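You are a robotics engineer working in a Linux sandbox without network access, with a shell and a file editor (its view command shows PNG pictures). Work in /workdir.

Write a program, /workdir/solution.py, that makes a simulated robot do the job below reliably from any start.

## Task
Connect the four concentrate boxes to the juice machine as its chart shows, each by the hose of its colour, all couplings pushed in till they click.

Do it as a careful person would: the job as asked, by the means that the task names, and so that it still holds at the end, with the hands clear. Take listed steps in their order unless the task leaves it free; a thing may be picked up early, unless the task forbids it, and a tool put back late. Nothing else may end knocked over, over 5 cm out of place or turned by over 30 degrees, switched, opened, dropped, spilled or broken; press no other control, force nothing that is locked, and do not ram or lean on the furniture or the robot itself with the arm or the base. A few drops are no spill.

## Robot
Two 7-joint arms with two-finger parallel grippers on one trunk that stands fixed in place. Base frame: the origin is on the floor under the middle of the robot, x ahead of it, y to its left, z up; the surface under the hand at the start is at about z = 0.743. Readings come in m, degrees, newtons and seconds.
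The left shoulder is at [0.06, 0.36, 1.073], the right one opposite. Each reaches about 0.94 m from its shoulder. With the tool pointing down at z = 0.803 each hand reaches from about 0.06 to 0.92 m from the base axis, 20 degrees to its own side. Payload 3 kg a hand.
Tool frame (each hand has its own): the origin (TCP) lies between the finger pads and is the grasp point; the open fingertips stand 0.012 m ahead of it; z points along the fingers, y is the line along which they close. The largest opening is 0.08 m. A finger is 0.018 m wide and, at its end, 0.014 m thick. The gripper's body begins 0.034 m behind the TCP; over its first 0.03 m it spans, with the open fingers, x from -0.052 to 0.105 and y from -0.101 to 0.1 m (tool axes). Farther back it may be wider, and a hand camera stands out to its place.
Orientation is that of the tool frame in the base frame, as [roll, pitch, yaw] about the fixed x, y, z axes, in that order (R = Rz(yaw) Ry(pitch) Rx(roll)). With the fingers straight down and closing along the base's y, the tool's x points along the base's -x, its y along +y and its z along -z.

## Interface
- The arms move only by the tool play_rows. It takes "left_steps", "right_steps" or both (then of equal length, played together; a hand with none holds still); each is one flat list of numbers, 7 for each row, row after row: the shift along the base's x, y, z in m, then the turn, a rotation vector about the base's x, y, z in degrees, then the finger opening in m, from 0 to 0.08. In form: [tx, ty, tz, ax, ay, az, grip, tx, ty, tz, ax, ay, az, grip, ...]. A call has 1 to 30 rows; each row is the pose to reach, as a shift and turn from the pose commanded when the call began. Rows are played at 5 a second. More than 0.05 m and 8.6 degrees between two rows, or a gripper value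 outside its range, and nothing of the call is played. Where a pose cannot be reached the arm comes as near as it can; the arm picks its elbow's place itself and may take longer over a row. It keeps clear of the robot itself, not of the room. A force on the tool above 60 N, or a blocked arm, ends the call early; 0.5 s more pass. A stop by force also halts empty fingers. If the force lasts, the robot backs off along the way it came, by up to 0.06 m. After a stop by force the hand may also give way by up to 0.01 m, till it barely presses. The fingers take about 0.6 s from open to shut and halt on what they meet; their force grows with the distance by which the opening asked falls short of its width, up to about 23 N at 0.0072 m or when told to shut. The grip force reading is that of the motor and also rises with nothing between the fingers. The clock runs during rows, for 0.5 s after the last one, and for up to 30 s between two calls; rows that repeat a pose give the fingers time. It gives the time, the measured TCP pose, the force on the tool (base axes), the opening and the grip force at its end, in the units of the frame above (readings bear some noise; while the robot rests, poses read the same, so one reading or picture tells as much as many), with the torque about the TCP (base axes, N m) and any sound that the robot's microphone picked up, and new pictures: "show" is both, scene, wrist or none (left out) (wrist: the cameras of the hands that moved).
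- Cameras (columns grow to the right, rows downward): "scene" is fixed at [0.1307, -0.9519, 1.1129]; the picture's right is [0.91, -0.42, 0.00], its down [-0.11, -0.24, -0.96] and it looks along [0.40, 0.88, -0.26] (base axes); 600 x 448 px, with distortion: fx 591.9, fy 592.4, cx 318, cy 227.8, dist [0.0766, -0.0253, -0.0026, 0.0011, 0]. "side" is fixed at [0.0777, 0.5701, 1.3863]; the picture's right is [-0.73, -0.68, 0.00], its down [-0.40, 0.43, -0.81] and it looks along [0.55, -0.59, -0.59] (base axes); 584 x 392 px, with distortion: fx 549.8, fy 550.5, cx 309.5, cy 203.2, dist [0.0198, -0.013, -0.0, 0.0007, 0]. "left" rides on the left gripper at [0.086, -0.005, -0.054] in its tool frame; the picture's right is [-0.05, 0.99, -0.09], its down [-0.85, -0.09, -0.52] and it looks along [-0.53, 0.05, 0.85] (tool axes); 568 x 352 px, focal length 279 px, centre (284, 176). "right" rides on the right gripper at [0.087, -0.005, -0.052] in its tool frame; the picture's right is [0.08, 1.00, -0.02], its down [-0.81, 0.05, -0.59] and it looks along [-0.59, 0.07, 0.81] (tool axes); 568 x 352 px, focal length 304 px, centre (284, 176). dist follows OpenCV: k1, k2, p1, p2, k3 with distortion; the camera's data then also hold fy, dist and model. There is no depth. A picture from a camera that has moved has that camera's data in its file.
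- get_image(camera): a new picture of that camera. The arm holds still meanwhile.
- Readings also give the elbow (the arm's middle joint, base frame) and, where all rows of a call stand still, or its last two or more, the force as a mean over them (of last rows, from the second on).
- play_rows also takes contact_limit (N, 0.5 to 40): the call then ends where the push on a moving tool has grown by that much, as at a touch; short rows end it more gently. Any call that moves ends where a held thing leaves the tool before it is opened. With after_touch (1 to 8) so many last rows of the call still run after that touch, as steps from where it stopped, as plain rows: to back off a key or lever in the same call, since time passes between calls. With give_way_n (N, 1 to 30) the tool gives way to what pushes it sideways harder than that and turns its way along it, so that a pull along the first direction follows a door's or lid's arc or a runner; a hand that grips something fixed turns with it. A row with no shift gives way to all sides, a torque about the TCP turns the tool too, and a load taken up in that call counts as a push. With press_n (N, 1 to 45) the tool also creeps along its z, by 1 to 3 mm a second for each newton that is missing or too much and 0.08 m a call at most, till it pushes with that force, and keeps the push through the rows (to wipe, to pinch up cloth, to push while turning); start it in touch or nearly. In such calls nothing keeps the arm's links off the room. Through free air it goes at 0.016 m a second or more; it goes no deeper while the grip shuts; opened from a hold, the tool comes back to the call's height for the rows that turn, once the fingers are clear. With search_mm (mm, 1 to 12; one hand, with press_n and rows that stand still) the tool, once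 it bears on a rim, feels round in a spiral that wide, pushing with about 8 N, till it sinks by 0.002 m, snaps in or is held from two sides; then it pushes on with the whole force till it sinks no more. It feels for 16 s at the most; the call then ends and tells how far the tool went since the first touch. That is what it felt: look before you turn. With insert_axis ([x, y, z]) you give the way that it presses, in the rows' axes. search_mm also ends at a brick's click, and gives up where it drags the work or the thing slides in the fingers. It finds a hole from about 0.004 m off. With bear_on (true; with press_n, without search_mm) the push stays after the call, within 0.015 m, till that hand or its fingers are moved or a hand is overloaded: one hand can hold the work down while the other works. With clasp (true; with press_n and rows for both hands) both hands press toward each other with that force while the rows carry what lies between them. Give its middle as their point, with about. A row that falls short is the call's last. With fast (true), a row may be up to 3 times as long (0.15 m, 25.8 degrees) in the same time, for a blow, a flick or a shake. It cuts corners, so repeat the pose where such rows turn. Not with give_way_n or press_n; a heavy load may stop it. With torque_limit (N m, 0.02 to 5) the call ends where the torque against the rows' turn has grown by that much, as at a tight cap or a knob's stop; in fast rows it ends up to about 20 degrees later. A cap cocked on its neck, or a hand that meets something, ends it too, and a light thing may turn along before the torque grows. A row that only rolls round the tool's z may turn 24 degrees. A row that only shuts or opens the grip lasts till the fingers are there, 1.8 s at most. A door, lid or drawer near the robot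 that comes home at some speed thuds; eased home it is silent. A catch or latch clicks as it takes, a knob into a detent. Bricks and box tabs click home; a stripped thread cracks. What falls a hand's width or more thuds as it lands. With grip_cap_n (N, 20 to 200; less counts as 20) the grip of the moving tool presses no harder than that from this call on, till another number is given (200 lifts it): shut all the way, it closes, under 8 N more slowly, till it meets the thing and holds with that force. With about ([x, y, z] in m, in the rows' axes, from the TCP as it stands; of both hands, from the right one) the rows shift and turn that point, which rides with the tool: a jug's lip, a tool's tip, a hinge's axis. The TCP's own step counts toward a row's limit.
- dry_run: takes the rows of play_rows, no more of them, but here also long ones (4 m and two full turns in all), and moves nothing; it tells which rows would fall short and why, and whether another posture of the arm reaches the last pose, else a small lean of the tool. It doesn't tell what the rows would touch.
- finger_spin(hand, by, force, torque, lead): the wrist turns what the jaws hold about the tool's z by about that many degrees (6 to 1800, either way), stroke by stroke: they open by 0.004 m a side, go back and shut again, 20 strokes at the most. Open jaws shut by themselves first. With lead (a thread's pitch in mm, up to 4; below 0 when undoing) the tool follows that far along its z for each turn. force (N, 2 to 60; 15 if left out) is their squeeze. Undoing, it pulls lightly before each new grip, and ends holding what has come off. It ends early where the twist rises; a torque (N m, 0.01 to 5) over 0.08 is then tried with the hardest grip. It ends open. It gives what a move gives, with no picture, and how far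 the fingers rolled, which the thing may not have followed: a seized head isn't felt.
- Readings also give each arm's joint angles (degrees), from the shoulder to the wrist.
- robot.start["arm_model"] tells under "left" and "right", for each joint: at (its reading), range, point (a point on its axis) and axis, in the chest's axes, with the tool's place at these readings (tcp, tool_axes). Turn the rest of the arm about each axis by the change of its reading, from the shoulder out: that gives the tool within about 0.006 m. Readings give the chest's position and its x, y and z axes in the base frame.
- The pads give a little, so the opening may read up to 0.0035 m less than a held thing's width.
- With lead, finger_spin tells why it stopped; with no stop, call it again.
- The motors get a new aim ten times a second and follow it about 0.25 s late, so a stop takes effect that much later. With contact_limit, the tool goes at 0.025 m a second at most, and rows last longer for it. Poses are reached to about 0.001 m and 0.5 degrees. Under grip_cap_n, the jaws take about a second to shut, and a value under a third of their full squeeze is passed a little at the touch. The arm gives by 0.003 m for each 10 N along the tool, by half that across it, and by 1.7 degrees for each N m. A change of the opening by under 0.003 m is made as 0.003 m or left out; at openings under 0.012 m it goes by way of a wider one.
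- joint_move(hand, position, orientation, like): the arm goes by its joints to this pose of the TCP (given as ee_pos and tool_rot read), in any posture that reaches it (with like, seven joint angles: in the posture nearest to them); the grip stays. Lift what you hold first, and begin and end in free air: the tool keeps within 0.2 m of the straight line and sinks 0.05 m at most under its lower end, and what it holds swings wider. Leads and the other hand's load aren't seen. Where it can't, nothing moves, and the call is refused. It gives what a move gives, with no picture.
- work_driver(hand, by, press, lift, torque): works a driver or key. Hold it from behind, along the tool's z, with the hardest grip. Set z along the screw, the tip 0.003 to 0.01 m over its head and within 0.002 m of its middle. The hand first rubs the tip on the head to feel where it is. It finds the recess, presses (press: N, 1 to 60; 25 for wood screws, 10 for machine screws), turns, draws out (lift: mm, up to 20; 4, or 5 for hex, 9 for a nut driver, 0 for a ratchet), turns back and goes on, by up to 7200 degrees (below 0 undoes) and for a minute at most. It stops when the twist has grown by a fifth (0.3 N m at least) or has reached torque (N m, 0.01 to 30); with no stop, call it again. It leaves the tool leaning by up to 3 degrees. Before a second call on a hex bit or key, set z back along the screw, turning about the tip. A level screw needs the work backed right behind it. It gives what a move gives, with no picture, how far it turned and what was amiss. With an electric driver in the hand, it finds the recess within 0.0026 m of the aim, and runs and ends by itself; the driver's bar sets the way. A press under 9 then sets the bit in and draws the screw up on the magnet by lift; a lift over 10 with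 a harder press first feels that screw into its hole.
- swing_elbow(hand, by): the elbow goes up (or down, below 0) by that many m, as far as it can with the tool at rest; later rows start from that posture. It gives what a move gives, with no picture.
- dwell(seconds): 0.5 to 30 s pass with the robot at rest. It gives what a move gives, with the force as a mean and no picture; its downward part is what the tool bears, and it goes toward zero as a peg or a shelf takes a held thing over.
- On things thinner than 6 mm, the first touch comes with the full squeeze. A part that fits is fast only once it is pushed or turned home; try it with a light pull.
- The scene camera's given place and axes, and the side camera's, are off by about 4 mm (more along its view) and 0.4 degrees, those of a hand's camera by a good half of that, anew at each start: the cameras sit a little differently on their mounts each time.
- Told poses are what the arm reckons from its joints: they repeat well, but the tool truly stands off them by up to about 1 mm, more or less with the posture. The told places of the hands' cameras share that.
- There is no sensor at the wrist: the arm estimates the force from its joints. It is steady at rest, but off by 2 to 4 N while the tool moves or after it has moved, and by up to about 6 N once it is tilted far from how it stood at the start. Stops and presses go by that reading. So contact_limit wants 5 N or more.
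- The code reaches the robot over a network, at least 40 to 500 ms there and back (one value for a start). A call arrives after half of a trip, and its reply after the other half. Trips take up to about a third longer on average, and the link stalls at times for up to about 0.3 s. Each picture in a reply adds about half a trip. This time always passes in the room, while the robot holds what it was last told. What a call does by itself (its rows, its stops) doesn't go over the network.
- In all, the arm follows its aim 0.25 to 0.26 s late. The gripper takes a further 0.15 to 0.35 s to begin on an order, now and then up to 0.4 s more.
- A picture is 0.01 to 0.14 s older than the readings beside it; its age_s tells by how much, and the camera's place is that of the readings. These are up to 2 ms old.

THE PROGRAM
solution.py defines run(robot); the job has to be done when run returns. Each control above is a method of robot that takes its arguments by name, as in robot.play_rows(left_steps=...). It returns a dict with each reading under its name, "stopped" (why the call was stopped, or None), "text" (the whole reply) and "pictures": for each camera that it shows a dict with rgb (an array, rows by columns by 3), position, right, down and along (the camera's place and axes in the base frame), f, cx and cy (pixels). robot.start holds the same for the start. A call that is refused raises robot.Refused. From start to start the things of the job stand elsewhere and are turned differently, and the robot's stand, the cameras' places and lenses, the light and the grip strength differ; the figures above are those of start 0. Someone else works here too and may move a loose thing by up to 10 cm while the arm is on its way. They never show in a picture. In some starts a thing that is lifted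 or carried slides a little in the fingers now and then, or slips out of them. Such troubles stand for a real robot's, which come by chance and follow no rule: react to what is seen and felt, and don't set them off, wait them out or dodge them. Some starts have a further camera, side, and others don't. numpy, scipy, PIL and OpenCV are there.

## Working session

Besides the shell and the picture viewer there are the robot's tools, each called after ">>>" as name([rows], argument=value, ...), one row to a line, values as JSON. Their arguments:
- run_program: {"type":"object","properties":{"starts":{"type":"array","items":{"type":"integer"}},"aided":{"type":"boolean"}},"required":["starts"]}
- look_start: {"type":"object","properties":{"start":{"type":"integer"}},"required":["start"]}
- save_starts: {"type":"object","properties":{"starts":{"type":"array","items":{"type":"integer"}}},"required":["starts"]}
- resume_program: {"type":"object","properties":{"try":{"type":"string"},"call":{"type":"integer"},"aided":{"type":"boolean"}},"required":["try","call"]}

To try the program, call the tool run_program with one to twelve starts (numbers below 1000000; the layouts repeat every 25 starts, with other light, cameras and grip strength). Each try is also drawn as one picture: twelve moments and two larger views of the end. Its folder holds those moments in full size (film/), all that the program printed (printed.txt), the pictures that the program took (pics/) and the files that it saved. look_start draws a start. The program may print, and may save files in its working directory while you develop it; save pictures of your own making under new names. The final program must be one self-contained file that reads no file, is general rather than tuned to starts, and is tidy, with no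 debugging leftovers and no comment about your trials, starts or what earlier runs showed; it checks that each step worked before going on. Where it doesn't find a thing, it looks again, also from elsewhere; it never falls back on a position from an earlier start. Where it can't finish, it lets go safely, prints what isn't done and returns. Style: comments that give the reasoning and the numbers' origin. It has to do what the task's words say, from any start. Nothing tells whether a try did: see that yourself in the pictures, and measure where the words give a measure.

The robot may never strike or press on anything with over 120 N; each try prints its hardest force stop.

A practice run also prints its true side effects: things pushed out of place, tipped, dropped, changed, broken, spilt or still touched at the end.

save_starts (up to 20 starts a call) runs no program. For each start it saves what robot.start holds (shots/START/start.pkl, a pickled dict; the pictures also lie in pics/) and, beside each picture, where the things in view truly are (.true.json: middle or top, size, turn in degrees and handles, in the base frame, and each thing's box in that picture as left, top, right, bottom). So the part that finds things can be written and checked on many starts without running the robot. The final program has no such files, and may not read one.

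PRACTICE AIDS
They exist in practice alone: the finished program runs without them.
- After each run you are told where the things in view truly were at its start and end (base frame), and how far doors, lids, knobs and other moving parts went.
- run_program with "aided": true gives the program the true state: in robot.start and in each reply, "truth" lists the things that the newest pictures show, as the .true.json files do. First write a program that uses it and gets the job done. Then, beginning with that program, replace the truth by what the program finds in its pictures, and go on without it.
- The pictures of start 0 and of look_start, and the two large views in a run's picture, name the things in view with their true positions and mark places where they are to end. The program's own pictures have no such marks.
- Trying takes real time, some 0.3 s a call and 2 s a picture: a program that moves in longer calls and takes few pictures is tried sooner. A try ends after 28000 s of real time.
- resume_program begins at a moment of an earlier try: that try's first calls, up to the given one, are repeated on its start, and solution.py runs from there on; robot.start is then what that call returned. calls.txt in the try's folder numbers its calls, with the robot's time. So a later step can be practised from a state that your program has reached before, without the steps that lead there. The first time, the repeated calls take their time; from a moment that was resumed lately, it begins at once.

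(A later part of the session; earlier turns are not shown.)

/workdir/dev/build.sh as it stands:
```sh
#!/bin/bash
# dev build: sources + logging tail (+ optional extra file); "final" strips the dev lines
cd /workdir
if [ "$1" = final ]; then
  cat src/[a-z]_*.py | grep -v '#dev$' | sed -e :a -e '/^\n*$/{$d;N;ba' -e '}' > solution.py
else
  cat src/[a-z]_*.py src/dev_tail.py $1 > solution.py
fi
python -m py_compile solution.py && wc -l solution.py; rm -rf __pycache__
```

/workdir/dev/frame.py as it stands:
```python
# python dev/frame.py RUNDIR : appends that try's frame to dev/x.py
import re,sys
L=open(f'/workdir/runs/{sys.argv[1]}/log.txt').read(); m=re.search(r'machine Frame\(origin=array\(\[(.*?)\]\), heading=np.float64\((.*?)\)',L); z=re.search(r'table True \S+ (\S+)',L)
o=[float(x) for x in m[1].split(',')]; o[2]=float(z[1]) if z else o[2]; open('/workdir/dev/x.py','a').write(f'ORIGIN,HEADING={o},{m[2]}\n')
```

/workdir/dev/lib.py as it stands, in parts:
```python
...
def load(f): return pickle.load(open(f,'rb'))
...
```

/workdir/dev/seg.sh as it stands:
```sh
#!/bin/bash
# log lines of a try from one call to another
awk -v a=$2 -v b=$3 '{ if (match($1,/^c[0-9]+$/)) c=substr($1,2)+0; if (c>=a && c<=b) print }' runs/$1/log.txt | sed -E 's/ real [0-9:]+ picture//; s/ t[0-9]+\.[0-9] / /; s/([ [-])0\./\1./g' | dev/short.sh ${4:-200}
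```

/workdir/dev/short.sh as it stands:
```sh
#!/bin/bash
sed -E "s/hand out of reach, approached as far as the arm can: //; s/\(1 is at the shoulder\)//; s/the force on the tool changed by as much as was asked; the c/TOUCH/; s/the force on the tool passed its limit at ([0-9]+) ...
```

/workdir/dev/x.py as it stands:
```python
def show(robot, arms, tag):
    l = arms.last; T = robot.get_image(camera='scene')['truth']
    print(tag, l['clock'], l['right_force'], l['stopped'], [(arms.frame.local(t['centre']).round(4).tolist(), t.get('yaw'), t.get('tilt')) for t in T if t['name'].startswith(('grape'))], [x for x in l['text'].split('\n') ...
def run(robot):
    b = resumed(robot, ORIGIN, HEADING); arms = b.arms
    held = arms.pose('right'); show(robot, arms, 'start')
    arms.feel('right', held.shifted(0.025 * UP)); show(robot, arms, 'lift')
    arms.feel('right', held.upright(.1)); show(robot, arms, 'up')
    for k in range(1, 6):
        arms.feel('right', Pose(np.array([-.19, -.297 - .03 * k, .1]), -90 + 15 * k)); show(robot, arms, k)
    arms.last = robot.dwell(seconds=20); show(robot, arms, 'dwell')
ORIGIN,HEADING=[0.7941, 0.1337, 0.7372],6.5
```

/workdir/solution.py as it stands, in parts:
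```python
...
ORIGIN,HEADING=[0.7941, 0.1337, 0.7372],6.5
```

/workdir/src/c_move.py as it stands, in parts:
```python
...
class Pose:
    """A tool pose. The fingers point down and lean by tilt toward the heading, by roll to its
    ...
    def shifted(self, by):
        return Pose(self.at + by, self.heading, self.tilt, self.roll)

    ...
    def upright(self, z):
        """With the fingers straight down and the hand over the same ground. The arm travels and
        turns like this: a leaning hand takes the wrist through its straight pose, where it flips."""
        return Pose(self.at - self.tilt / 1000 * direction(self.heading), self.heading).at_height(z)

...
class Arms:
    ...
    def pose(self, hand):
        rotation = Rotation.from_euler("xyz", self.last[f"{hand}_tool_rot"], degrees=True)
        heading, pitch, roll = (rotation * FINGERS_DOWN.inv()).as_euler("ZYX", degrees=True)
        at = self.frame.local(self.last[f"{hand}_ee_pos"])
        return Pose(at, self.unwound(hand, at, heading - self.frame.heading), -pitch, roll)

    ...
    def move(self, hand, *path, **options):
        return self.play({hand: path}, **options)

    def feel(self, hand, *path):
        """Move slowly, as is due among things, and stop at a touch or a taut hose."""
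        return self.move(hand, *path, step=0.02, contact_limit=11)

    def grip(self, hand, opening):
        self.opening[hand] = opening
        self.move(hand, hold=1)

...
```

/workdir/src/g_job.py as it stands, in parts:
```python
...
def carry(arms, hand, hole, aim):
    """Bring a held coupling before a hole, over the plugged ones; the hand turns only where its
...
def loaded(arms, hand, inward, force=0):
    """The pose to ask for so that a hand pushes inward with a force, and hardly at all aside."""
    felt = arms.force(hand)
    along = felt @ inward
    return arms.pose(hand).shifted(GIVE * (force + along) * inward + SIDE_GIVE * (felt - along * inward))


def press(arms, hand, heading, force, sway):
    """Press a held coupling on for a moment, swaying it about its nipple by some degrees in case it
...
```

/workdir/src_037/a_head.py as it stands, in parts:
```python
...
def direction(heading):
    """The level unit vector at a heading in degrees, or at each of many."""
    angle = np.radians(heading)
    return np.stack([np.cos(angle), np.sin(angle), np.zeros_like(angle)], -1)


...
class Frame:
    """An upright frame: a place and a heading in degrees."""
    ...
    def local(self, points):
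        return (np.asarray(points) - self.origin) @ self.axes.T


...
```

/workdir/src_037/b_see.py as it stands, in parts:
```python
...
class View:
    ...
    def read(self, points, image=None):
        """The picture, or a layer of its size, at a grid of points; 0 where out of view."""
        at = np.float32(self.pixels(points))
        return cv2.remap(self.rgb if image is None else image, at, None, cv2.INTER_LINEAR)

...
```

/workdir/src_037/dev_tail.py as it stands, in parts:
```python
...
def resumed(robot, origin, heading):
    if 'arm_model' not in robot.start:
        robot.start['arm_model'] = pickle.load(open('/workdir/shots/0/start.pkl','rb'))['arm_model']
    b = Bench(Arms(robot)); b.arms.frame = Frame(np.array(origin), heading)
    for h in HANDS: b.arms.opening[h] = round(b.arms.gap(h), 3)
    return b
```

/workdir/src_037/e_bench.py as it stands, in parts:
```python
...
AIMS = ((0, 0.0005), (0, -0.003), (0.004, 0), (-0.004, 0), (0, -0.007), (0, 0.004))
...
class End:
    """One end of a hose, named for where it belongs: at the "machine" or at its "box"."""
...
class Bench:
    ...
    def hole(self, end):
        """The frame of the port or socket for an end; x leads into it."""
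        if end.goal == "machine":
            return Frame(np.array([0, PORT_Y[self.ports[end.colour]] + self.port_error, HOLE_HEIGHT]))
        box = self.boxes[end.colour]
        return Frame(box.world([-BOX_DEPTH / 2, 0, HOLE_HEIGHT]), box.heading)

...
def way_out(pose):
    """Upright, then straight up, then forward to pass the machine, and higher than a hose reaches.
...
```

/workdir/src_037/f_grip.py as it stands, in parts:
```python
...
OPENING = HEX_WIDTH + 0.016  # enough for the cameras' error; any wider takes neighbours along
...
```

>>> resume_program(try="046_start720", call=273, aided=true)

```text
start 720: the program ran to its end; ended at 1049 s after 17 calls; force stops 0; side effects: none; picture: runs/047_start720/film.png
truly, at the start (base frame, m): orange hose middle [0.679, 0.199, 0.743]; orange coupling middle [0.666, 0.483, 0.746], turned 175.0 degrees; orange coupling middle [0.726, -0.078, 0.746], turned -70.0 degrees; green hose middle [0.536, 0.132, 0.744]; green coupling middle [0.448, 0.398, 0.746], turned -84.0 degrees; green coupling middle [0.552, -0.136, 0.746], turned -30.0 degrees; purple hose middle [0.674, -0.019, 0.743]; purple coupling middle [0.614, 0.257, 0.746], turned -68.0 degrees; purple coupling middle [0.72, -0.298, 0.746], turned 67.0 degrees; yellow hose middle [0.587, 0.05, 0.743]; yellow coupling middle [0.477, 0.313, 0.746], turned 113.0 degrees; yellow coupling middle [0.669, -0.223, 0.746], turned 159.0 degrees; grape concentrate box middle [0.867, -0.082, 0.832], turned -99.0 degrees; pineapple concentrate box middle [0.912, -0.302, 0.832], turned -73.0 degrees; apple concentrate box middle [0.781, 0.36, 0.832], turned -57.0 degrees
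truly, at the end (base frame, m): orange hose middle [0.661, 0.347, 0.762]; orange coupling middle [0.728, 0.583, 0.786], turned 10.0 degrees; orange coupling middle [0.777, 0.16, 0.786], turned 169.0 degrees; green hose middle [0.665, 0.185, 0.761]; green coupling middle [0.75, 0.388, 0.787], turned -22.0 degrees; green coupling middle [0.791, 0.045, 0.787], turned 160.0 degrees; purple hose middle [0.68, 0.071, 0.759]; purple coupling middle [0.771, 0.218, 0.787], turned -83.0 degrees; purple coupling middle [0.808, -0.097, 0.787], turned -108.0 degrees; yellow hose middle [0.612, 0.056, 0.743]; yellow coupling middle [0.488, 0.305, 0.746], turned -145.0 degrees; yellow coupling middle [0.669, -0.222, 0.746], turned -174.0 degrees; pineapple concentrate box middle [0.912, -0.302, 0.832], turned -73.0 degrees; grape concentrate box middle [0.9, -0.087, 0.832], turned -84.0 degrees; hopper holder middle [0.857, -0.705, 0.748], turned -83.0 degrees
start 1011.1 [-0.2, -0.2, 1.9] None [([0.0802, -0.2313, 0.0948], -84.0, 0)] []
lift 1013.0 [0.8, -0.4, -2.0] None [([0.0802, -0.2313, 0.0948], -84.0, 0)] []
up 1016.7 [1.4, -0.1, -1.9] None [([0.0802, -0.2313, 0.0948], -84.0, 0)] []
1 1019.3 [1.0, 0.4, -0.7] None [([0.0802, -0.2313, 0.0948], -84.0, 0)] []
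2 1021.4 [-0.6, -0.2, 0.2] None [([0.0802, -0.2313, 0.0948], -84.0, 0)] []
3 1023.6 [0.5, -0.3, -1.1] None [([0.0802, -0.2313, 0.0948], -84.0, 0)] []
4 1025.8 [-0.9, 0.5, -1.0] None [([0.0802, -0.2313, 0.0948], -84.0, 0)] []
5 1028.0 [0.4, 0.7, -1.7] None [([0.0802, -0.2313, 0.0948], -84.0, 0)] []
dwell 1049.0 [0.4, 0.7, -1.9] None [([0.0802, -0.2313, 0.0948], -84.0, 0)] []
```

```bash
cd /workdir && python - <<'EOF'
import pickle
p=pickle.load(open('runs/046_start720/p050_right.pkl','rb')); print(p['note'])
p=pickle.load(open('runs/046_start720/p051_left.pkl','rb')); 
import numpy as np; np.set_printoptions(precision=17); print(p['note']['boxes']['yellow'],p['note']['machine'])
o,h=p['note']['boxes']['yellow']; mo,mh=p['note']['machine']
s=open('dev/x.py').read(); s=s[:s.index('def run')]+f'''
def run(robot):
    b = resumed(robot, {mo.tolist()}, {float(mh)!r}); arms = b.arms
    b.boxes['yellow']=Frame(np.array({o.tolist()}),{float(h)!r})
    print(carry(arms,'right',b.hole(End('yellow','box')),AIMS[0])); show(robot, arms, 'carry'); print(arms.last['text'][:600])
'''
open('dev/x.py','w').write(s)
EOF
dev/build.sh dev/x.py
```

```text
{'machine': (array([0.79408431, 0.1337397 , 0.7372    ]), np.float64(6.5)), 'casts': {'left': array([0.98471427, 1.0027215 , 1.0126634 ], dtype=float32), 'right': array([1.0486737, 0.9980462, 0.9540522], dtype=float32)}, 'offsets': {'left': np.float64(-0.0029499999999999973), 'right': np.float64(-0.0019499999999999964)}, 'boxes': {'orange': (array([0.07707081, 0.45270534, 0.        ]), np.float64(-1.0)), 'yellow': (array([ 0.06887837, -0.44285523,  0.        ]), np.float64(11.0)), 'green': (array([0.07720042, 0.25767689, 0.        ]), np.float64(0.0)), 'purple': (array([ 0.07991247, -0.23297966,  0.        ]), np.float64(-1.0))}, 'hole':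 (array([-0.0096518 , -0.45811995,  0.05      ]), np.float64(11.0), 'yellow')}
(array([ 0.06935539588310115, -0.44530930127389656,  0.                 ]), np.float64(11.0)) (array([0.7940843078660983 , 0.13373970015488643, 0.7372             ]), np.float64(6.5))
1574 solution.py
```

>>> resume_program(try="046_start720", call=273, aided=true)

```text
start 720: the program ran to its end; ended at 1028 s after 4 calls; force stops 0; side effects: none; picture: runs/048_start720/film.png
truly, at the start (base frame, m): orange hose middle [0.679, 0.199, 0.743]; orange coupling middle [0.666, 0.483, 0.746], turned 175.0 degrees; orange coupling middle [0.726, -0.078, 0.746], turned -70.0 degrees; green hose middle [0.536, 0.132, 0.744]; green coupling middle [0.448, 0.398, 0.746], turned -84.0 degrees; green coupling middle [0.552, -0.136, 0.746], turned -30.0 degrees; purple hose middle [0.674, -0.019, 0.743]; purple coupling middle [0.614, 0.257, 0.746], turned -68.0 degrees; purple coupling middle [0.72, -0.298, 0.746], turned 67.0 degrees; yellow hose middle [0.587, 0.05, 0.743]; yellow coupling middle [0.477, 0.313, 0.746], turned 113.0 degrees; yellow coupling middle [0.669, -0.223, 0.746], turned 159.0 degrees; grape concentrate box middle [0.867, -0.082, 0.832], turned -99.0 degrees; pineapple concentrate box middle [0.912, -0.302, 0.832], turned -73.0 degrees; apple concentrate box middle [0.781, 0.36, 0.832], turned -57.0 degrees
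truly, at the end (base frame, m): orange hose middle [0.661, 0.347, 0.762]; orange coupling middle [0.728, 0.583, 0.786], turned 10.0 degrees; orange coupling middle [0.777, 0.16, 0.786], turned 169.0 degrees; green hose middle [0.665, 0.185, 0.761]; green coupling middle [0.75, 0.388, 0.787], turned -22.0 degrees; green coupling middle [0.791, 0.045, 0.787], turned 160.0 degrees; purple hose middle [0.68, 0.071, 0.759]; purple coupling middle [0.771, 0.218, 0.787], turned -83.0 degrees; purple coupling middle [0.808, -0.097, 0.787], turned -108.0 degrees; yellow hose middle [0.612, 0.056, 0.743]; yellow coupling middle [0.488, 0.305, 0.746], turned -145.0 degrees; yellow coupling middle [0.669, -0.222, 0.746], turned -174.0 degrees; pineapple concentrate box middle [0.912, -0.302, 0.832], turned -73.0 degrees; grape concentrate box middle [0.9, -0.087, 0.832], turned -84.0 degrees; hopper middle [0.857, -0.705, 0.822], turned -83.0 degrees; hopper holder middle [0.857, -0.705, 0.748], turned -83.0 degrees
True
carry 1027.3 [-1.0, -1.7, -0.2] None [([0.0802, -0.2313, 0.0948], -84.0, 0)] []
clock: 1027.3
left_ee_pos: [0.4003, 0.5502, 1.1995]
left_tool_rot: [-179.9, 0.2, -173.4]
left_force: [0.4, -1.7, 0.8]
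left_torque: [0.29, 0.19, -0.3]
left_finger_gap: 0.0798
left_grasp_force: 0.1
left_joint angles: [12.4, -37.4, -31.2, 129.3, -18.3, 84.1, -4.8]
left_elbow: [-0.064, 0.4312, 1.3668]
right_ee_pos: [0.7833, -0.3418, 0.7943]
right_tool_rot: [-180.0, 29.8, -162.6]
right_force: [-1.0, -1.7, -0.2]
right_torque: [-0.14, -0.04, 0.3]
right_finger_gap: 0.0171
right_grasp_force: 0.1
right_joint angles: [-8.7, 47.6, 12.5, 103.0, 17.2, 1.8, -37.1]
right_elbow: [0.3472, -0.3858, 1.2259]
right
```

```bash
cd /workdir && ls -d runs/03[89]* runs/04[0-5]*; for d in runs/04[0-5]*; do echo $d; head -3 $d/calls.txt | tail -1; tail -1 $d/calls.txt; head -c 600 $d/printed.txt; done; dev/sum.sh 037_start406; dev/seg.sh 037_start406 190 216 170
```

```text
runs/038_start503
runs/039_start503
runs/040_start503
runs/041_start503
runs/042_start514
runs/043_start406
runs/044_start406
runs/045_start406
runs/040_start503
3 2.1 s get_image
249 891.3 s dwell
in [-0.0369  0.3981  0.056 ] -3.2 29.4 F [-33.2, 1.5, 3.8] [([-0.02, 0.398, 0.05], 99.0, 90), ([0.075, 0.393, 0.095], -91.0, 0)]  []
relax [-0.0369  0.3982  0.0559] -3.2 29.6 F [-10.8, 0.0, -1.3] [([-0.02, 0.398, 0.05], 82.0, 90), ([0.075, 0.393, 0.095], -91.0, 0)]  []
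dwell [-0.0369  0.3982  0.0558] -3.2 29.7 F [-11.0, 0.0, -1.6] [([-0.02, 0.398, 0.05], 69.0, 90), ([0.075, 0.393, 0.095], -91.0, 0)]  []
dwell [-0.0369  0.3982  0.0558] -3.2 29.7 F [-11.1, 0.1, -1.6] [([-0.02, 0.398, 0.05], 68.0, 90), ([0.075, 0.393, 0.095], -91.0, 0)]  []
dwell [-0.0369  0.3982  0.0558] -3.2 29.7 F [-10.8, 0.0,runs/041_start503
3 2.1 s get_image
248 906.8 s dwell
in [-0.0341  0.3979  0.0559] -3.2 29.5 F [-27.0, 0.5, 1.9] [([-0.017, 0.398, 0.05], 86.0, 90), ([0.075, 0.393, 0.095], -91.0, 0)]  ['heard: snap']
relax [-0.0341  0.3979  0.0559] -3.2 29.6 F [-0.3, -1.3, -4.1] [([-0.017, 0.398, 0.05], 81.0, 90), ([0.075, 0.393, 0.095], -91.0, 0)]  []
dwell [-0.0341  0.398   0.0558] -3.3 29.9 F [-0.8, -1.5, -4.6] [([-0.017, 0.398, 0.05], 63.0, 90), ([0.075, 0.393, 0.095], -91.0, 0)]  []
dwell [-0.0341  0.398   0.0558] -3.3 29.9 F [-0.9, -1.3, -4.5] [([-0.017, 0.398, 0.05], 70.0, 90), ([0.075, 0.393, 0.095], -91.0, 0)]  []
load [-0.0341  0.398   0.056 ] -3.2 29.runs/042_start514
3 2.6 s get_image
342 1323.3 s play_rows
clock: 1283.5
left_ee_pos: [0.4002, 0.5498, 1.2003]
left_tool_rot: [-180.0, -0.1, 178.9]
left_force: [0.1, 0.2, -0.3]
left_torque: [0.02, -0.04, -0.01]
left_finger_gap: 0.0799
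left_grasp_force: 0.1
left_joint angles: [7.6, -35.7, -27.8, 129.3, -15.9, 83.6, -14.8]
left_elbow: [-0.0589, 0.4152, 1.372]
True
runs/043_start406
3 2.7 s get_image
218 813.0 s play_rows
start 797.8 [('purple ho', [-0.123, -0.099, 0.022], None, None), ('purple co', [-0.016, 0.087, 0.049], 86.0, 90), ('purple co', [-0.01, -0.254, 0.049], -123.0, 90), ('grape con', [0.082, -0.253, 0.094], -91.0, 0)] []
0.1 802.1 [('purple ho', [-0.083, -0.091, 0.163], None, None), ('purple co', [-0.016, 0.087, 0.049], 86.0, 90), ('purple co', [0.029, -0.261, 0.177], 2.0, 27), ('grape con', [0.109, -0.256, 0.113], -87.0, 65)] []
0.17 805.7 [('purple ho', [-0.089, -0.097, 0.137], None, None), ('purple co', [-0.016, 0.087, 0.049], 87.0, 90), ('purple co', [0.03, -0.26, 0.177], 2.0, 27), ('grape conruns/044_start406
3 2.7 s get_image
221 818.9 s play_rows
dwell 799.1 [([-0.01, -0.254, 0.049], -123.0, 90), ([0.082, -0.253, 0.094], -91.0, 0)] []
dwell 802.0 [([-0.01, -0.254, 0.049], -123.0, 90), ([0.082, -0.253, 0.094], -91.0, 0)] []
dwell 812.8 [([-0.01, -0.254, 0.049], -123.0, 90), ([0.082, -0.253, 0.094], -91.0, 0)] []
0.025 814.1 [([-0.01, -0.254, 0.049], -123.0, 90), ([0.082, -0.253, 0.094], -91.0, 0)] []
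0.04 815.6 [([-0.01, -0.254, 0.049], -123.0, 90), ([0.082, -0.253, 0.094], -91.0, 0)] []
0.06 817.2 [([-0.01, -0.254, 0.049], -124.0, 90), ([0.082, -0.253, 0.094], -91.0, 0)] []
0.08 818.9 [([-0.005, -0.266, 0.108], 1.0, 71), ([0.098, -0.25runs/045_start406
3 2.7 s get_image
227 807.9 s play_rows
(0.05, [2.1, -1.7, -0.6]) 800.1 [([-0.01, -0.254, 0.049], -123.0, 90), ([0.082, -0.253, 0.094], -91.0, 0)] []
(0.06, [2.1, -1.7, -0.6]) 802.7 [([-0.01, -0.254, 0.049], -124.0, 90), ([0.082, -0.253, 0.094], -91.0, 0)] []
(0.064, [2.2, -1.9, -0.3]) 805.3 [([-0.01, -0.254, 0.049], -124.0, 90), ([0.082, -0.253, 0.094], -91.0, 0)] []
(0.068, [2.3, -1.7, -0.6]) 807.9 [([-0.173, -0.371, 0.049], -109.0, 92), ([-0.119, -0.296, 0.094], -36.0, 0)] []
== runs/037_start406 real 20:03:46 real 20:31:17  untwist 5 reach 0
Po Pp Po Py Pg Py | c95 pb R - - - OVER111! + | c119 pm Lrake | c131 pm Rfree | c145 pm L - - + | c166 ob Lfree | c180 ob L - - - + | c204 om Lfree | c218 om Lfree | c233 om Rfree | c248 om L - - - + | c270 gb Lfree | c284 gb Lfree | c298 gb Lfree | c312 gb Lfree | c326 yb Lfree | c340 yb R NONE! | c361 gb L - - - + | c385 gm Lfree | c399 gm R - - + | c419 ym L - - + | c440 none | c446 none | c452 none | c458 none
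 c190 l [-.0677 .4221 .0722] -0 30 0 F [.6,-1.2,1.6] g .0174 J 13 13 -12 -22 {cl11} ['IN 12 -7']
 c191 l [-.068 .4219 .0562] 0 30 -0 F [1.2,-.1,1.9] g .0174 J 13 12 -14 -22 {cl11} ['IN 13 -7']
 c192 l [-.0446 .4231 .0566] 0 30 -0 F [6.8,.8,-1.0] g .0174 J 11 13 -11 -22 {cl7} TOUCH ['IN 13 -7']
 c193 l [-.0383 .4194 .0577] 1 28 -1 F [-.5,.5,-.9] g .0174 J 11 13 -8 -21 {pr18,se6} SANK; the comm ['went: [.005,-.0038,.0012]','IN 13 -7']
 depth [ .0137 -.0026 .0012] False slack .0090
 c194 l [-.0372 .4194 .0559] -0 30 0 F [-15.1,-1.9,3.8] g .0174 J 10 15 -10 -23 MISS .006 ['IN 13 -6']
 depth [ .0148 -.0026 -.0006] False slack .0090
 c195 l [-.0365 .4181 .0572] 1 29 0 F [-1.2,.5,.3] g .0174 J 8 16 -8 -22 {pr18,se6} SANK; the comm ['went: [.0005,-.0012,.0011]','IN 12 -6']
 depth [ .0155 -.0039 .0007] False slack .0090
 c196 l [-.0346 .4192 .056 ] 0 29 -0 F [-14.7,-.6,3.0] g .0174 J 10 17 -9 -25 MISS .005 ['heard: snap','IN 12 -6']
 depth [ .0174 -.0028 -.0005] True slack .0090
plug orange/box CLICK
 c197 l [-.0346 .4191 .056 ] 0 30 -0 F [-2.3,.3,-.5] g .0174 J 10 17 -9 -25 ['IN 12 -7']
 c198 l [-.0334 .4182 .057 ] 0 30 -0 F [-.6,-.3,.1] g .0335 J 10 17 -9 -25 
 c199 l [-.0733 .4183 .0878] 0 30 -0 F [2.5,-.9,.1] g .0335 J 14 17 -11 -24 {cl11} 
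 c200 l [-.0733 .4183 .0875] 0 30 -0 F [2.5,-.9,.1] g .0335 J 14 17 -11 -24 
 c201 l [-.1202 .4189 .309 ] -0 0 0 F [2.7,-1.6,-1.4] g .0335 J -13 0 59 -7 {cl11} 
 c202 l [-.2813 .2746 .4374] 0 -7 -0 F [3.0,-.5,-.7] g .08 J -4 0 85 12 
 c202 r [-.2812 -.2659 .4373] -0 -7 0 F [.9,-.6,.4] g .08 J -19 -6 85 22 
 c203 p033_left
 c204 p034_right
 filled .00 .76* .00 .00 .00 .00 .89* .32*
couplings yellow ['0.90 -.202 .274 75','0.87 -.202 -.280 -75','0.54 -.244 .032 90']
couplings green ['0.89 -.236 -.384 -90','0.74 -.308 .168 120','0.53 -.242 -.344 90']
couplings orange ['0.88 -.156 -.050 -75','0.52 -.030 .428 0','0.51 -.182 .010 -90']
 hold 1.22 + 1.98 at 8 skew 0 of 52
 hold 1.25 + 1.81 at 0 skew 0 of 52
NEXT orange/machine left (-.156 -.050 .0202 h-75 t5) -> (-.111 -.050 .0202 h-36 t5)
 c205 l [-.1571 -.0452 .2503] -75 -0 -0 F [1.6,.5,-.4] g .08 J 9 -4 58 -34 
 c205 r [-.3168 -.551 .4555] 0 -0 0 F [.9,-.9,.3] g .08 J -38 -25 87 -3 
 c206 p035_left
closer orange/machine ['0.92 -.161 -.049 -78']
 hold 1.25 + 1.91 at 0 skew 0 of 52
 hold 1.36 + 1.45 at 8 skew 20 of 52
GRIP left (-.181 .028 .0132 h-52 t5) -> (-.151 .008 .0132 h-66 t5)
 c207 l [-.1839 .0325 .2492] -52 -0 0 F [2.5,-.4,-.1] g .0459 J 5 -1 53 -17 
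 c207 r [-.3166 -.551 .4551] 0 -0 0 F [.5,-.1,.7] g .08 J -38 -25 87 -3 
 c208 l [-.1804 .0276 .0391] -52 5 -0 F [4.8,-1.9,1.3] g .0459 J 4 -2 21 -18 {cl11} 
 c209 l [-.1805 .0285 .0129] -52 5 -0 F [.5,-1.4,1.0] g .0459 J 4 -2 18 -18 {cl7} 
 c210 l [-.1807 .0286 .0129] -52 5 -0 F [.5,-1.3,1.1] g .0056 J 4 -2 18 -18 
 c211 l [-.1523 .0126 .1135] -66 -0 0 F [1.5,.2,-2.0] g .0056 J 6 -5 39 -29 {cl11} 
 c212 l [-.1508 .0082 .0381] -66 5 -0 F [1.8,.1,-.3] g .0056 J 7 -4 26 -31 {cl11} 
 c213 l [-.1506 .0079 .0152] -66 5 0 F [1.8,-.8,.3] g .0056 J 7 -4 24 -31 {cl7} 
 c214 l [-.1507 .0079 .0152] -66 5 -0 F [1.4,-1.5,.1] g .0459 J 7 -4 24 -31 
 c215 l [-.1528 .0123 .3093] -66 0 0 F [2.5,.3,-1.2] g .0462 J 9 -2 62 -31 {cl11} 
 c216 l [-.28 .2744 .4369] 0 -7 -0 F [2.9,.0,-1.2] g .08 J -3 0 85 11 
 c216 r [-.2811 -.2665 .4367] -0 -7 -0 F [1.1,-.9,-.2] g .08 J -19 -6 85 22 
```

```bash
cd /workdir && cat > dev/x.py <<'EOF'
def show(arms, tag, hand='right'):
    l = arms.last
    print(tag, l['clock'], arms.pose(hand), l[hand+'_force'], l['stopped'] or '', [(arms.frame.local(t['centre']).round(4).tolist(), t.get('yaw'), t.get('tilt')) for t in l.get('truth') or [] if t['name'].startswith(('purple', 'grape'))][2:], [x for x in l['text'].split('\n') if 'heard' in x])
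def run(robot):
    b = resumed(robot, ORIGIN, HEADING); arms = b.arms; arms.opening['left']=0
    P = Pose(np.array([-.023,-.254,.0555]),0,30); arms.opening['right']=OPENING
    arms.move('right', *way_out(P)[:0:-1]); arms.feel('right', P.shifted([-.04,0,.03]), P); arms.grip('right',0); show(arms,'held')
    for y in (.004,.008,.004,0,-.0015,0):
        arms.move('right', Pose(P.at+[0,y,0], -y/.008*2.5, 30), step=.001); show(arms,y)
    arms.grip('right',OPENING); arms.feel('right', P.shifted([-.04,0,.03]), *way_out(P)[1:]); show(arms,'away')
    for z in (.05, .064, .072, .08, .1, .12):
        arms.feel('left', arms.pose('left').upright(z)); show(arms, z, 'left')
EOF
python dev/frame.py 037_start406; dev/build.sh dev/x.py
```

```text
1579 solution.py
```

>>> resume_program(try="037_start406", call=210, aided=true)

```text
start 406: the program ran to its end; ended at 833 s after 17 calls; force stops 1, the hardest at 60 N; side effects: ju orange hose is still touched; picture: runs/049_start406/film.png
truly, at the start (base frame, m): orange hose middle [0.613, -0.057, 0.749]; orange coupling middle [0.613, 0.229, 0.753], turned 172.0 degrees; orange coupling middle [0.613, -0.343, 0.753], turned 141.0 degrees; green hose middle [0.483, -0.097, 0.751]; green coupling middle [0.424, 0.175, 0.753], turned -13.0 degrees; green coupling middle [0.481, -0.382, 0.753], turned 158.0 degrees; purple hose middle [0.623, -0.136, 0.751]; purple coupling middle [0.69, 0.142, 0.753], turned 157.0 degrees; purple coupling middle [0.575, -0.418, 0.753], turned 2.0 degrees; yellow hose middle [0.494, 0.002, 0.75]; yellow coupling middle [0.51, 0.285, 0.753], turned -2.0 degrees; yellow coupling middle [0.518, -0.274, 0.754], turned -74.0 degrees; apple concentrate box middle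 [0.746, 0.27, 0.839], turned -64.0 degrees; grape concentrate box middle [0.746, -0.248, 0.839], turned -99.0 degrees; orange concentrate box middle [0.753, 0.471, 0.839], turned -29.0 degrees; pineapple concentrate box middle [0.783, -0.461, 0.839], turned -122.0 degrees
truly, at the end (base frame, m): orange hose middle [0.564, 0.215, 0.815]; orange coupling middle [0.711, 0.415, 0.794], turned 58.0 degrees; orange coupling middle [0.584, -0.028, 0.82], turned -81.0 degrees; green hose middle [0.48, -0.1, 0.751]; green coupling middle [0.424, 0.175, 0.753], turned -158.0 degrees; green coupling middle [0.481, -0.385, 0.753], turned 175.0 degrees; purple hose middle [0.59, -0.088, 0.818]; purple coupling middle [0.712, 0.084, 0.794], turned 85.0 degrees; purple coupling middle [0.712, -0.255, 0.794], turned -140.0 degrees; yellow hose middle [0.492, -0.003, 0.75]; yellow coupling middle [0.53, 0.278, 0.753], turned 167.0 degrees; yellow coupling middle [0.519, -0.28, 0.754], turned -72.0 degrees; grape concentrate box middle [0.804, -0.257, 0.839], turned -91.0 degrees; pineapple concentrate box middle [0.794, -0.458, 0.839], turned -94.0 degrees; apple concentrate box middle [0.804, 0.303, 0.839], turned -90.0 degrees
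held 798.5 (-0.023 -0.254 0.0547 h0 t29) [2.9, -1.1, 1.5]  [([-0.0096, -0.2536, 0.0494], -128.0, 91), ([0.0824, -0.253, 0.0944], -91.0, 0)] []
0.004 800.1 (-0.023 -0.253 0.0545 h-1 t29) [5.2, -6.3, 2.0]  [([-0.0096, -0.2526, 0.0494], -142.0, 91), ([0.0824, -0.253, 0.0944], -91.0, 0)] []
0.008 802.4 (-0.024 -0.250 0.0545 h-2 t29) [0.5, -13.7, 0.0]  [([-0.0096, -0.2506, 0.0494], -130.0, 90), ([0.0824, -0.252, 0.0944], -91.0, 0)] []
0.004 803.7 (-0.024 -0.250 0.0546 h-1 t29) [-0.8, -12.1, 0.9]  [([-0.0096, -0.2506, 0.0494], -128.0, 90), ([0.0824, -0.252, 0.0944], -91.0, 0)] []
0 805.4 (-0.024 -0.251 0.0546 h0 t30) [-2.7, -8.1, -2.5]  [([-0.0096, -0.2506, 0.0494], -129.0, 91), ([0.0824, -0.252, 0.0944], -91.0, 0)] []
-0.0015 807.2 (-0.024 -0.252 0.0551 h1 t29) [-2.9, -1.8, -3.9]  [([-0.0096, -0.2516, 0.0494], -101.0, 90), ([0.0824, -0.252, 0.0944], -91.0, 0)] []
0 808.6 (-0.024 -0.252 0.0548 h0 t29) [-3.5, 2.4, -4.0]  [([-0.0096, -0.2516, 0.0494], -143.0, 91), ([0.0824, -0.252, 0.0944], -91.0, 0)] []
away 823.5 (-0.117 -0.256 0.3137 h0 t0) [0.9, -1.4, 0.7]  [([-0.0096, -0.2516, 0.0494], -143.0, 91), ([0.0824, -0.252, 0.0944], -91.0, 0)] []
0.05 825.8 (-0.183 0.032 0.0496 h-51 t0) [2.2, 0.3, -1.8]  [([-0.0096, -0.2516, 0.0494], -142.0, 91), ([0.0824, -0.252, 0.0944], -91.0, 0)] []
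0.064 827.2 (-0.184 0.032 0.0641 h-51 t0) [2.6, -0.3, -1.8]  [([-0.0096, -0.2516, 0.0494], -142.0, 91), ([0.0824, -0.252, 0.0944], -91.0, 0)] []
0.072 828.4 (-0.183 0.033 0.0719 h-51 t0) [2.5, -1.6, -1.5]  [([-0.0096, -0.2516, 0.0494], -142.0, 91), ([0.0824, -0.252, 0.0944], -91.0, 0)] []
0.08 829.6 (-0.184 0.032 0.0798 h-51 t0) [1.4, 0.5, -2.5]  [([-0.0096, -0.2516, 0.0494], -142.0, 91), ([0.0824, -0.252, 0.0944], -91.0, 0)] []
0.1 831.2 (-0.184 0.033 0.1011 h-51 t0) [2.1, -1.1, -1.3]  [([-0.0096, -0.2516, 0.0494], -141.0, 90), ([0.0824, -0.252, 0.0944], -91.0, 0)] []
0.12 832.8 (-0.184 0.032 0.1193 h-51 t0) [3.1, -1.1, -0.6]  [([-0.0096, -0.2516, 0.0494], -140.0, 90), ([0.0824, -0.252, 0.0944], -91.0, 0)] []
```

```bash
cd /workdir && head -5 runs/049_start406/log.txt | cut -c1-260; for d in runs/03[89]* runs/04[01]*; do echo $d; cut -c1-190 $d/printed.txt | head -14; done
```

```text
  c1 t786.7 r [-0.0528 -0.2551  0.2516] 0 0 -0 F [1.5, -0.4, 1.0] g 0.0335 J -35 12 56 2    
  c2 t796.3 r [-0.023  -0.2535  0.0544] -0 30 0 F [3.2, -0.4, -0.4] g 0.0335 J -7 26 -8 -8  {'contact_limit': 11}  
  c3 t798.5 r [-0.0229 -0.2536  0.0547] -0 30 0 F [2.9, -1.1, 1.5] g 0.0174 J -7 26 -9 -8    ['IN 13 -5']
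  c4 t800.1 r [-0.0228 -0.2527  0.0545] -1 30 -0 F [5.2, -6.3, 2.0] g 0.0174 J -9 27 -8 -7    ['IN 13 -5']
  c5 t802.4 r [-0.0236 -0.2501  0.0545] -3 30 -0 F [0.5, -13.7, 0.0] g 0.0174 J -12 28 -7 -6 MISS 0.004   ['IN 14 -5']
runs/038_start503
start [-0.0355  0.3981  0.056 ] F [-23.7, -0.3, 1.0] T [0.2, -0.04, -0.02] 0.017 [([-0.019, 0.398, 0.05], 146.0, 90), ([0.075, 0.393, 0.095], -91.0, 0)]  ['heard: snap']
dwell [-0.04    0.3975  0.0556] F [-13.4, -1.3, 2.2] T [0.21, -0.14, -0.09] 0.0173 [([-0.031, 0.397, 0.052], 175.0, 89), ([0.078, 0.392, 0.095], -88.0, 0)]  []
dwell [-0.0399  0.3976  0.0554] F [-13.3, -1.1, 1.9] T [0.19, -0.13, -0.06] 0.0173 [([-0.031, 0.397, 0.052], 175.0, 89), ([0.078, 0.392, 0.095], -88.0, 0)]  []
back [-0.04    0.3974  0.0552] F [-10.6, 0.5, 1.1] T [0.27, -0.06, 0.08] 0.0173 [([-0.031, 0.397, 0.052], 175.0, 89), ([0.078, 0.392, 0.095], -88.0, 0)]  []
back [-0.04    0.3975  0.0551] F [-7.2, -0.6, 0.5] T [0.26, -0.08, 0.0] 0.0173 [([-0.031, 0.397, 0.052], 176.0, 89), ([0.078, 0.392, 0.095], -88.0, 0)]  []
back [-0.0401  0.3976  0.0549] F [-4.4, -0.5, -0.2] T [0.26, -0.05, 0.0] 0.0173 [([-0.031, 0.397, 0.052], 175.0, 89), ([0.078, 0.392, 0.095], -88.0, 0)]  []
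back [-0.0401  0.3976  0.0549] F [-1.9, 0.0, -0.5] T [0.27, -0.06, -0.01] 0.0173 [([-0.031, 0.397, 0.052], 176.0, 89), ([0.078, 0.392, 0.095], -88.0, 0)]  []
back [-0.041   0.3979  0.0551] F [-1.9, 0.2, -1.5] T [0.3, -0.11, -0.01] 0.0173 [([-0.032, 0.397, 0.052], 176.0, 89), ([0.078, 0.392, 0.095], -88.0, 0)]  []
back [-0.0425  0.3988  0.0551] F [-1.3, 0.1, -1.7] T [0.29, -0.06, -0.04] 0.0173 [([-0.033, 0.398, 0.052], 175.0, 89), ([0.078, 0.392, 0.095], -88.0, 0)]  []
back [-0.0429  0.3979  0.055 ] F [-0.7, -0.3, -1.3] T [0.26, 0.02, 0.0] 0.0173 [([-0.034, 0.397, 0.052], 176.0, 89), ([0.078, 0.392, 0.095], -88.0, 0)]  []
open [-0.0428  0.3979  0.055 ] F [-0.7, -0.3, -1.2] T [0.23, 0.04, -0.01] 0.0343 [([-0.046, 0.465, 0.009], 149.0, 90), ([0.078, 0.392, 0.095], -88.0, 0)]  []
runs/039_start503
start [-0.037   0.3981  0.0559] -3.2 29.6 F [-21.4, 1.2, 2.1] [([-0.02, 0.398, 0.05], 80.0, 90), ([0.075, 0.393, 0.095], -91.0, 0)]  []
in [-0.037   0.3981  0.0558] -3.1 29.7 F [-21.5, 1.2, 2.0] [([-0.02, 0.398, 0.05], 75.0, 90), ([0.075, 0.393, 0.095], -91.0, 0)]  []
in [-0.037   0.3981  0.0559] -3.1 29.6 F [-23.7, 1.4, 1.5] [([-0.02, 0.398, 0.05], 78.0, 90), ([0.075, 0.393, 0.095], -91.0, 0)]  []
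in [-0.037   0.3981  0.0559] -3.1 29.6 F [-24.1, 1.4, 1.8] [([-0.02, 0.398, 0.05], 82.0, 90), ([0.075, 0.393, 0.095], -91.0, 0)]  []
in [-0.037   0.3981  0.0558] -3.2 29.7 F [-27.6, 1.0, 4.1] [([-0.02, 0.398, 0.05], 74.0, 90), ([0.075, 0.393, 0.095], -91.0, 0)]  []
in [-0.0369  0.3981  0.0558] -3.2 29.7 F [-27.5, 1.1, 3.8] [([-0.02, 0.398, 0.05], 71.0, 90), ([0.075, 0.393, 0.095], -91.0, 0)]  []
in [-0.0369  0.3982  0.0559] -3.2 29.5 F [-29.4, 0.8, 2.9] [([-0.02, 0.398, 0.05], 83.0, 90), ([0.075, 0.393, 0.095], -91.0, 0)]  []
in [-0.0369  0.3982  0.0559] -3.2 29.5 F [-29.5, 0.7, 3.0] [([-0.02, 0.398, 0.05], 85.0, 90), ([0.075, 0.393, 0.095], -91.0, 0)]  []
in [-0.0368  0.3982  0.0559] -3.2 29.5 F [-29.5, 0.7, 2.9] [([-0.02, 0.398, 0.05], 84.0, 90), ([0.075, 0.393, 0.095], -91.0, 0)]  []
in [-0.0346  0.3979  0.0558] -3.1 29.6 F [-26.9, 1.3, 2.9] [([-0.018, 0.398, 0.05], 67.0, 90), ([0.075, 0.393, 0.095], -91.0, 0)]  ['heard: snap']
dwell [-0.0343  0.3978  0.0558] -3.2 29.6 F [-26.8, 1.3, 3.5] [([-0.017, 0.398, 0.05], 72.0, 90), ([0.075, 0.393, 0.095], -91.0, 0)]  []
dwell [-0.0342  0.3978  0.0558] -3.2 29.5 F [-26.8, 1.0, 3.6] [([-0.017, 0.398, 0.05], 78.0, 90), ([0.075, 0.393, 0.095], -91.0, 0)]  []
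dwell [-0.0342  0.3978  0.0559] -3.2 29.5 F [-26.7, 1.1, 3.6] [([-0.017, 0.398, 0.05], 81.0, 90), ([0.075, 0.393, 0.095], -91.0, 0)]  []
dwell [-0.0342  0.3978  0.0559] -3.2 29.4 F [-26.6, 0.8, 3.6] [([-0.017, 0.398, 0.05], 84.0, 90), ([0.075, 0.393, 0.095], -91.0, 0)]  []
runs/040_start503
in [-0.0369  0.3981  0.056 ] -3.2 29.4 F [-33.2, 1.5, 3.8] [([-0.02, 0.398, 0.05], 99.0, 90), ([0.075, 0.393, 0.095], -91.0, 0)]  []
relax [-0.0369  0.3982  0.0559] -3.2 29.6 F [-10.8, 0.0, -1.3] [([-0.02, 0.398, 0.05], 82.0, 90), ([0.075, 0.393, 0.095], -91.0, 0)]  []
dwell [-0.0369  0.3982  0.0558] -3.2 29.7 F [-11.0, 0.0, -1.6] [([-0.02, 0.398, 0.05], 69.0, 90), ([0.075, 0.393, 0.095], -91.0, 0)]  []
dwell [-0.0369  0.3982  0.0558] -3.2 29.7 F [-11.1, 0.1, -1.6] [([-0.02, 0.398, 0.05], 68.0, 90), ([0.075, 0.393, 0.095], -91.0, 0)]  []
dwell [-0.0369  0.3982  0.0558] -3.2 29.7 F [-10.8, 0.0, -1.5] [([-0.02, 0.398, 0.05], 68.0, 90), ([0.075, 0.393, 0.095], -91.0, 0)]  []
dwell [-0.0369  0.3982  0.0558] -3.2 29.7 F [-10.8, 0.2, -1.6] [([-0.02, 0.398, 0.05], 67.0, 90), ([0.075, 0.393, 0.095], -91.0, 0)]  []
load [-0.0368  0.3982  0.0558] -3.2 29.7 F [-20.8, 0.4, 1.0] [([-0.02, 0.398, 0.05], 71.0, 90), ([0.075, 0.393, 0.095], -91.0, 0)]  []
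dwell [-0.0368  0.3982  0.0558] -3.2 29.6 F [-20.2, 0.5, 0.7] [([-0.02, 0.398, 0.05], 74.0, 90), ([0.075, 0.393, 0.095], -91.0, 0)]  []
load [-0.0368  0.3982  0.0559] -3.2 29.6 F [-26.5, 1.1, 2.1] [([-0.02, 0.398, 0.05], 79.0, 90), ([0.075, 0.393, 0.095], -91.0, 0)]  []
dwell [-0.0367  0.3982  0.0559] -3.2 29.5 F [-26.6, 1.1, 2.2] [([-0.02, 0.398, 0.05], 78.0, 90), ([0.075, 0.393, 0.095], -91.0, 0)]  []
load [-0.0366  0.3982  0.0559] -3.2 29.4 F [-26.0, 0.8, 0.6] [([-0.02, 0.398, 0.05], 90.0, 90), ([0.075, 0.393, 0.095], -91.0, 0)]  []
dwell [-0.0365  0.3982  0.056 ] -3.2 29.3 F [-26.0, 0.7, 0.5] [([-0.02, 0.398, 0.05], 92.0, 90), ([0.075, 0.393, 0.095], -91.0, 0)]  []
runs/041_start503
in [-0.0341  0.3979  0.0559] -3.2 29.5 F [-27.0, 0.5, 1.9] [([-0.017, 0.398, 0.05], 86.0, 90), ([0.075, 0.393, 0.095], -91.0, 0)]  ['heard: snap']
relax [-0.0341  0.3979  0.0559] -3.2 29.6 F [-0.3, -1.3, -4.1] [([-0.017, 0.398, 0.05], 81.0, 90), ([0.075, 0.393, 0.095], -91.0, 0)]  []
dwell [-0.0341  0.398   0.0558] -3.3 29.9 F [-0.8, -1.5, -4.6] [([-0.017, 0.398, 0.05], 63.0, 90), ([0.075, 0.393, 0.095], -91.0, 0)]  []
dwell [-0.0341  0.398   0.0558] -3.3 29.9 F [-0.9, -1.3, -4.5] [([-0.017, 0.398, 0.05], 70.0, 90), ([0.075, 0.393, 0.095], -91.0, 0)]  []
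load [-0.0341  0.398   0.056 ] -3.2 29.7 F [-26.8, 0.1, 2.8] [([-0.017, 0.398, 0.05], 89.0, 90), ([0.075, 0.393, 0.095], -91.0, 0)]  []
dwell [-0.034   0.3979  0.0559] -3.1 29.7 F [-26.7, -0.3, 2.6] [([-0.017, 0.398, 0.05], 89.0, 90), ([0.075, 0.393, 0.095], -91.0, 0)]  []
dwell [-0.034   0.3979  0.0559] -3.1 29.6 F [-26.5, -0.4, 2.6] [([-0.017, 0.398, 0.05], 88.0, 90), ([0.075, 0.393, 0.095], -91.0, 0)]  []
dwell [-0.034   0.3979  0.0559] -3.1 29.5 F [-26.4, -0.5, 2.7] [([-0.017, 0.398, 0.05], 88.0, 90), ([0.075, 0.393, 0.095], -91.0, 0)]  []
dwell [-0.034   0.3979  0.0559] -3.1 29.5 F [-26.3, -0.6, 2.7] [([-0.017, 0.398, 0.05], 87.0, 90), ([0.075, 0.393, 0.095], -91.0, 0)]  []
```

```bash
cd /workdir && cat > dev/x.py <<'EOF'
WALK=0; SEED=1
def state(arms):
    return [(arms.frame.local(t['centre']).round(3).tolist(), t.get('yaw'), t.get('tilt')) for t in arms.last.get('truth') or [] if t['name'].startswith(('purple', 'grape'))][2:]
def run(robot):
    b = resumed(robot, ORIGIN, HEADING); arms = b.arms; arms.opening['left']=0
    P = Pose(np.array([-.023,-.254,.0555]),0,30); arms.opening['right']=OPENING; L=arms.pose('left'); rng=np.random.default_rng(SEED)
    arms.move('right', *way_out(P)[:0:-1]); arms.feel('right', P.shifted([-.03,0,.035]))
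    for k in range(14):
        P.at[1]=state(arms)[0][0][1]
        arms.move('right', P, step=.01); arms.grip('right',0)
        press(arms,'right',0,rng.uniform(24,32),0); arms.move('right', loaded(arms,'right',direction(0)))
        if WALK:
            arms.move('right', *[Pose(P.at+[0,y,0], -y/.008*2.5, 30) for y in (.008,-.008,0)], step=.002)
        arms.grip('right',OPENING); arms.move('right', P.shifted([-.03,0,.035]), step=.01)
        arms.move('left', L.upright(.11), L.upright(.11).shifted([0,-.04,0]), L.upright(.02), L.upright(.1), L.upright(.02), step=.01)
        s=state(arms); print(k, arms.last['clock'], s, arms.heard)
        if len(s)<2 or abs(s[1][0][0]-.082)>.008 or s[1][2]: break
EOF
python dev/frame.py 037_start406; dev/build.sh dev/x.py
```

```text
1584 solution.py
```

>>> resume_program(try="037_start406", call=210, aided=true)

```text
start 406: the program ran to its end; ended at 1067 s after 119 calls; force stops 0; side effects: ju grape box tipped; ju grape box was pushed out of place; ju orange hose is still touched; ju grape hose is still touched; picture: runs/050_start406/film.png
truly, at the start (base frame, m): orange hose middle [0.613, -0.057, 0.749]; orange coupling middle [0.613, 0.229, 0.753], turned 172.0 degrees; orange coupling middle [0.613, -0.343, 0.753], turned 141.0 degrees; green hose middle [0.483, -0.097, 0.751]; green coupling middle [0.424, 0.175, 0.753], turned -13.0 degrees; green coupling middle [0.481, -0.382, 0.753], turned 158.0 degrees; purple hose middle [0.623, -0.136, 0.751]; purple coupling middle [0.69, 0.142, 0.753], turned 157.0 degrees; purple coupling middle [0.575, -0.418, 0.753], turned 2.0 degrees; yellow hose middle [0.494, 0.002, 0.75]; yellow coupling middle [0.51, 0.285, 0.753], turned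 -2.0 degrees; yellow coupling middle [0.518, -0.274, 0.754], turned -74.0 degrees; apple concentrate box middle [0.746, 0.27, 0.839], turned -64.0 degrees; grape concentrate box middle [0.746, -0.248, 0.839], turned -99.0 degrees; orange concentrate box middle [0.753, 0.471, 0.839], turned -29.0 degrees; pineapple concentrate box middle [0.783, -0.461, 0.839], turned -122.0 degrees
truly, at the end (base frame, m): orange hose middle [0.563, 0.218, 0.762]; orange coupling middle [0.711, 0.415, 0.794], turned 59.0 degrees; orange coupling middle [0.586, -0.04, 0.754], turned -61.0 degrees; green hose middle [0.48, -0.1, 0.751]; green coupling middle [0.424, 0.175, 0.753], turned -158.0 degrees; green coupling middle [0.481, -0.385, 0.753], turned 175.0 degrees; purple hose middle [0.637, -0.112, 0.799]; purple coupling middle [0.712, 0.084, 0.794], turned 76.0 degrees; purple coupling middle [0.742, -0.258, 0.893], turned -2.0 degrees; yellow hose middle [0.491, -0.003, 0.75]; yellow coupling middle [0.53, 0.278, 0.753], turned 165.0 degrees; yellow coupling middle [0.519, -0.28, 0.754], turned -72.0 degrees; grape concentrate box middle [0.842, -0.258, 0.868], turned -90.0 degrees; pineapple concentrate box middle [0.794, -0.458, 0.839], turned -94.0 degrees; apple concentrate box middle [0.804, 0.303, 0.839], turned -90.0 degrees
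0 815.7 [([-0.011, -0.254, 0.049], -83.0, 90), ([0.081, -0.253, 0.094], -91.0, 0)] {'snap': 0, 'pop': 0}
1 836.4 [([-0.01, -0.254, 0.049], -61.0, 90), ([0.083, -0.253, 0.094], -90.0, 0)] {'snap': 0, 'pop': 0}
2 857.2 [([-0.009, -0.254, 0.049], -97.0, 90), ([0.083, -0.253, 0.094], -90.0, 0)] {'snap': 0, 'pop': 0}
3 878.1 [([-0.009, -0.254, 0.049], -131.0, 90), ([0.083, -0.253, 0.094], -90.0, 0)] {'snap': 0, 'pop': 0}
4 899.0 [([-0.012, -0.254, 0.049], -23.0, 89), ([0.081, -0.253, 0.094], -90.0, 0)] {'snap': 0, 'pop': 0}
5 920.5 [([-0.009, -0.254, 0.049], 142.0, 90), ([0.083, -0.253, 0.094], -90.0, 0)] {'snap': 0, 'pop': 0}
6 941.4 [([-0.009, -0.254, 0.049], 151.0, 90), ([0.083, -0.253, 0.094], -90.0, 0)] {'snap': 0, 'pop': 0}
7 962.1 [([-0.009, -0.254, 0.049], 126.0, 90), ([0.083, -0.253, 0.094], -90.0, 0)] {'snap': 0, 'pop': 0}
8 983.0 [([-0.009, -0.254, 0.049], 121.0, 90), ([0.083, -0.253, 0.094], -90.0, 0)] {'snap': 0, 'pop': 0}
9 1003.7 [([-0.009, -0.254, 0.049], 150.0, 90), ([0.083, -0.253, 0.094], -90.0, 0)] {'snap': 0, 'pop': 0}
10 1025.1 [([-0.009, -0.254, 0.049], 171.0, 91), ([0.083, -0.253, 0.094], -90.0, 0)] {'snap': 0, 'pop': 0}
11 1045.7 [([-0.009, -0.254, 0.049], -133.0, 90), ([0.083, -0.253, 0.094], -90.0, 0)] {'snap': 0, 'pop': 0}
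12 1066.8 [([0.02, -0.254, 0.148], -2.0, 52), ([0.12, -0.252, 0.123], -90.0, 40)] {'snap': 0, 'pop': 0}
```

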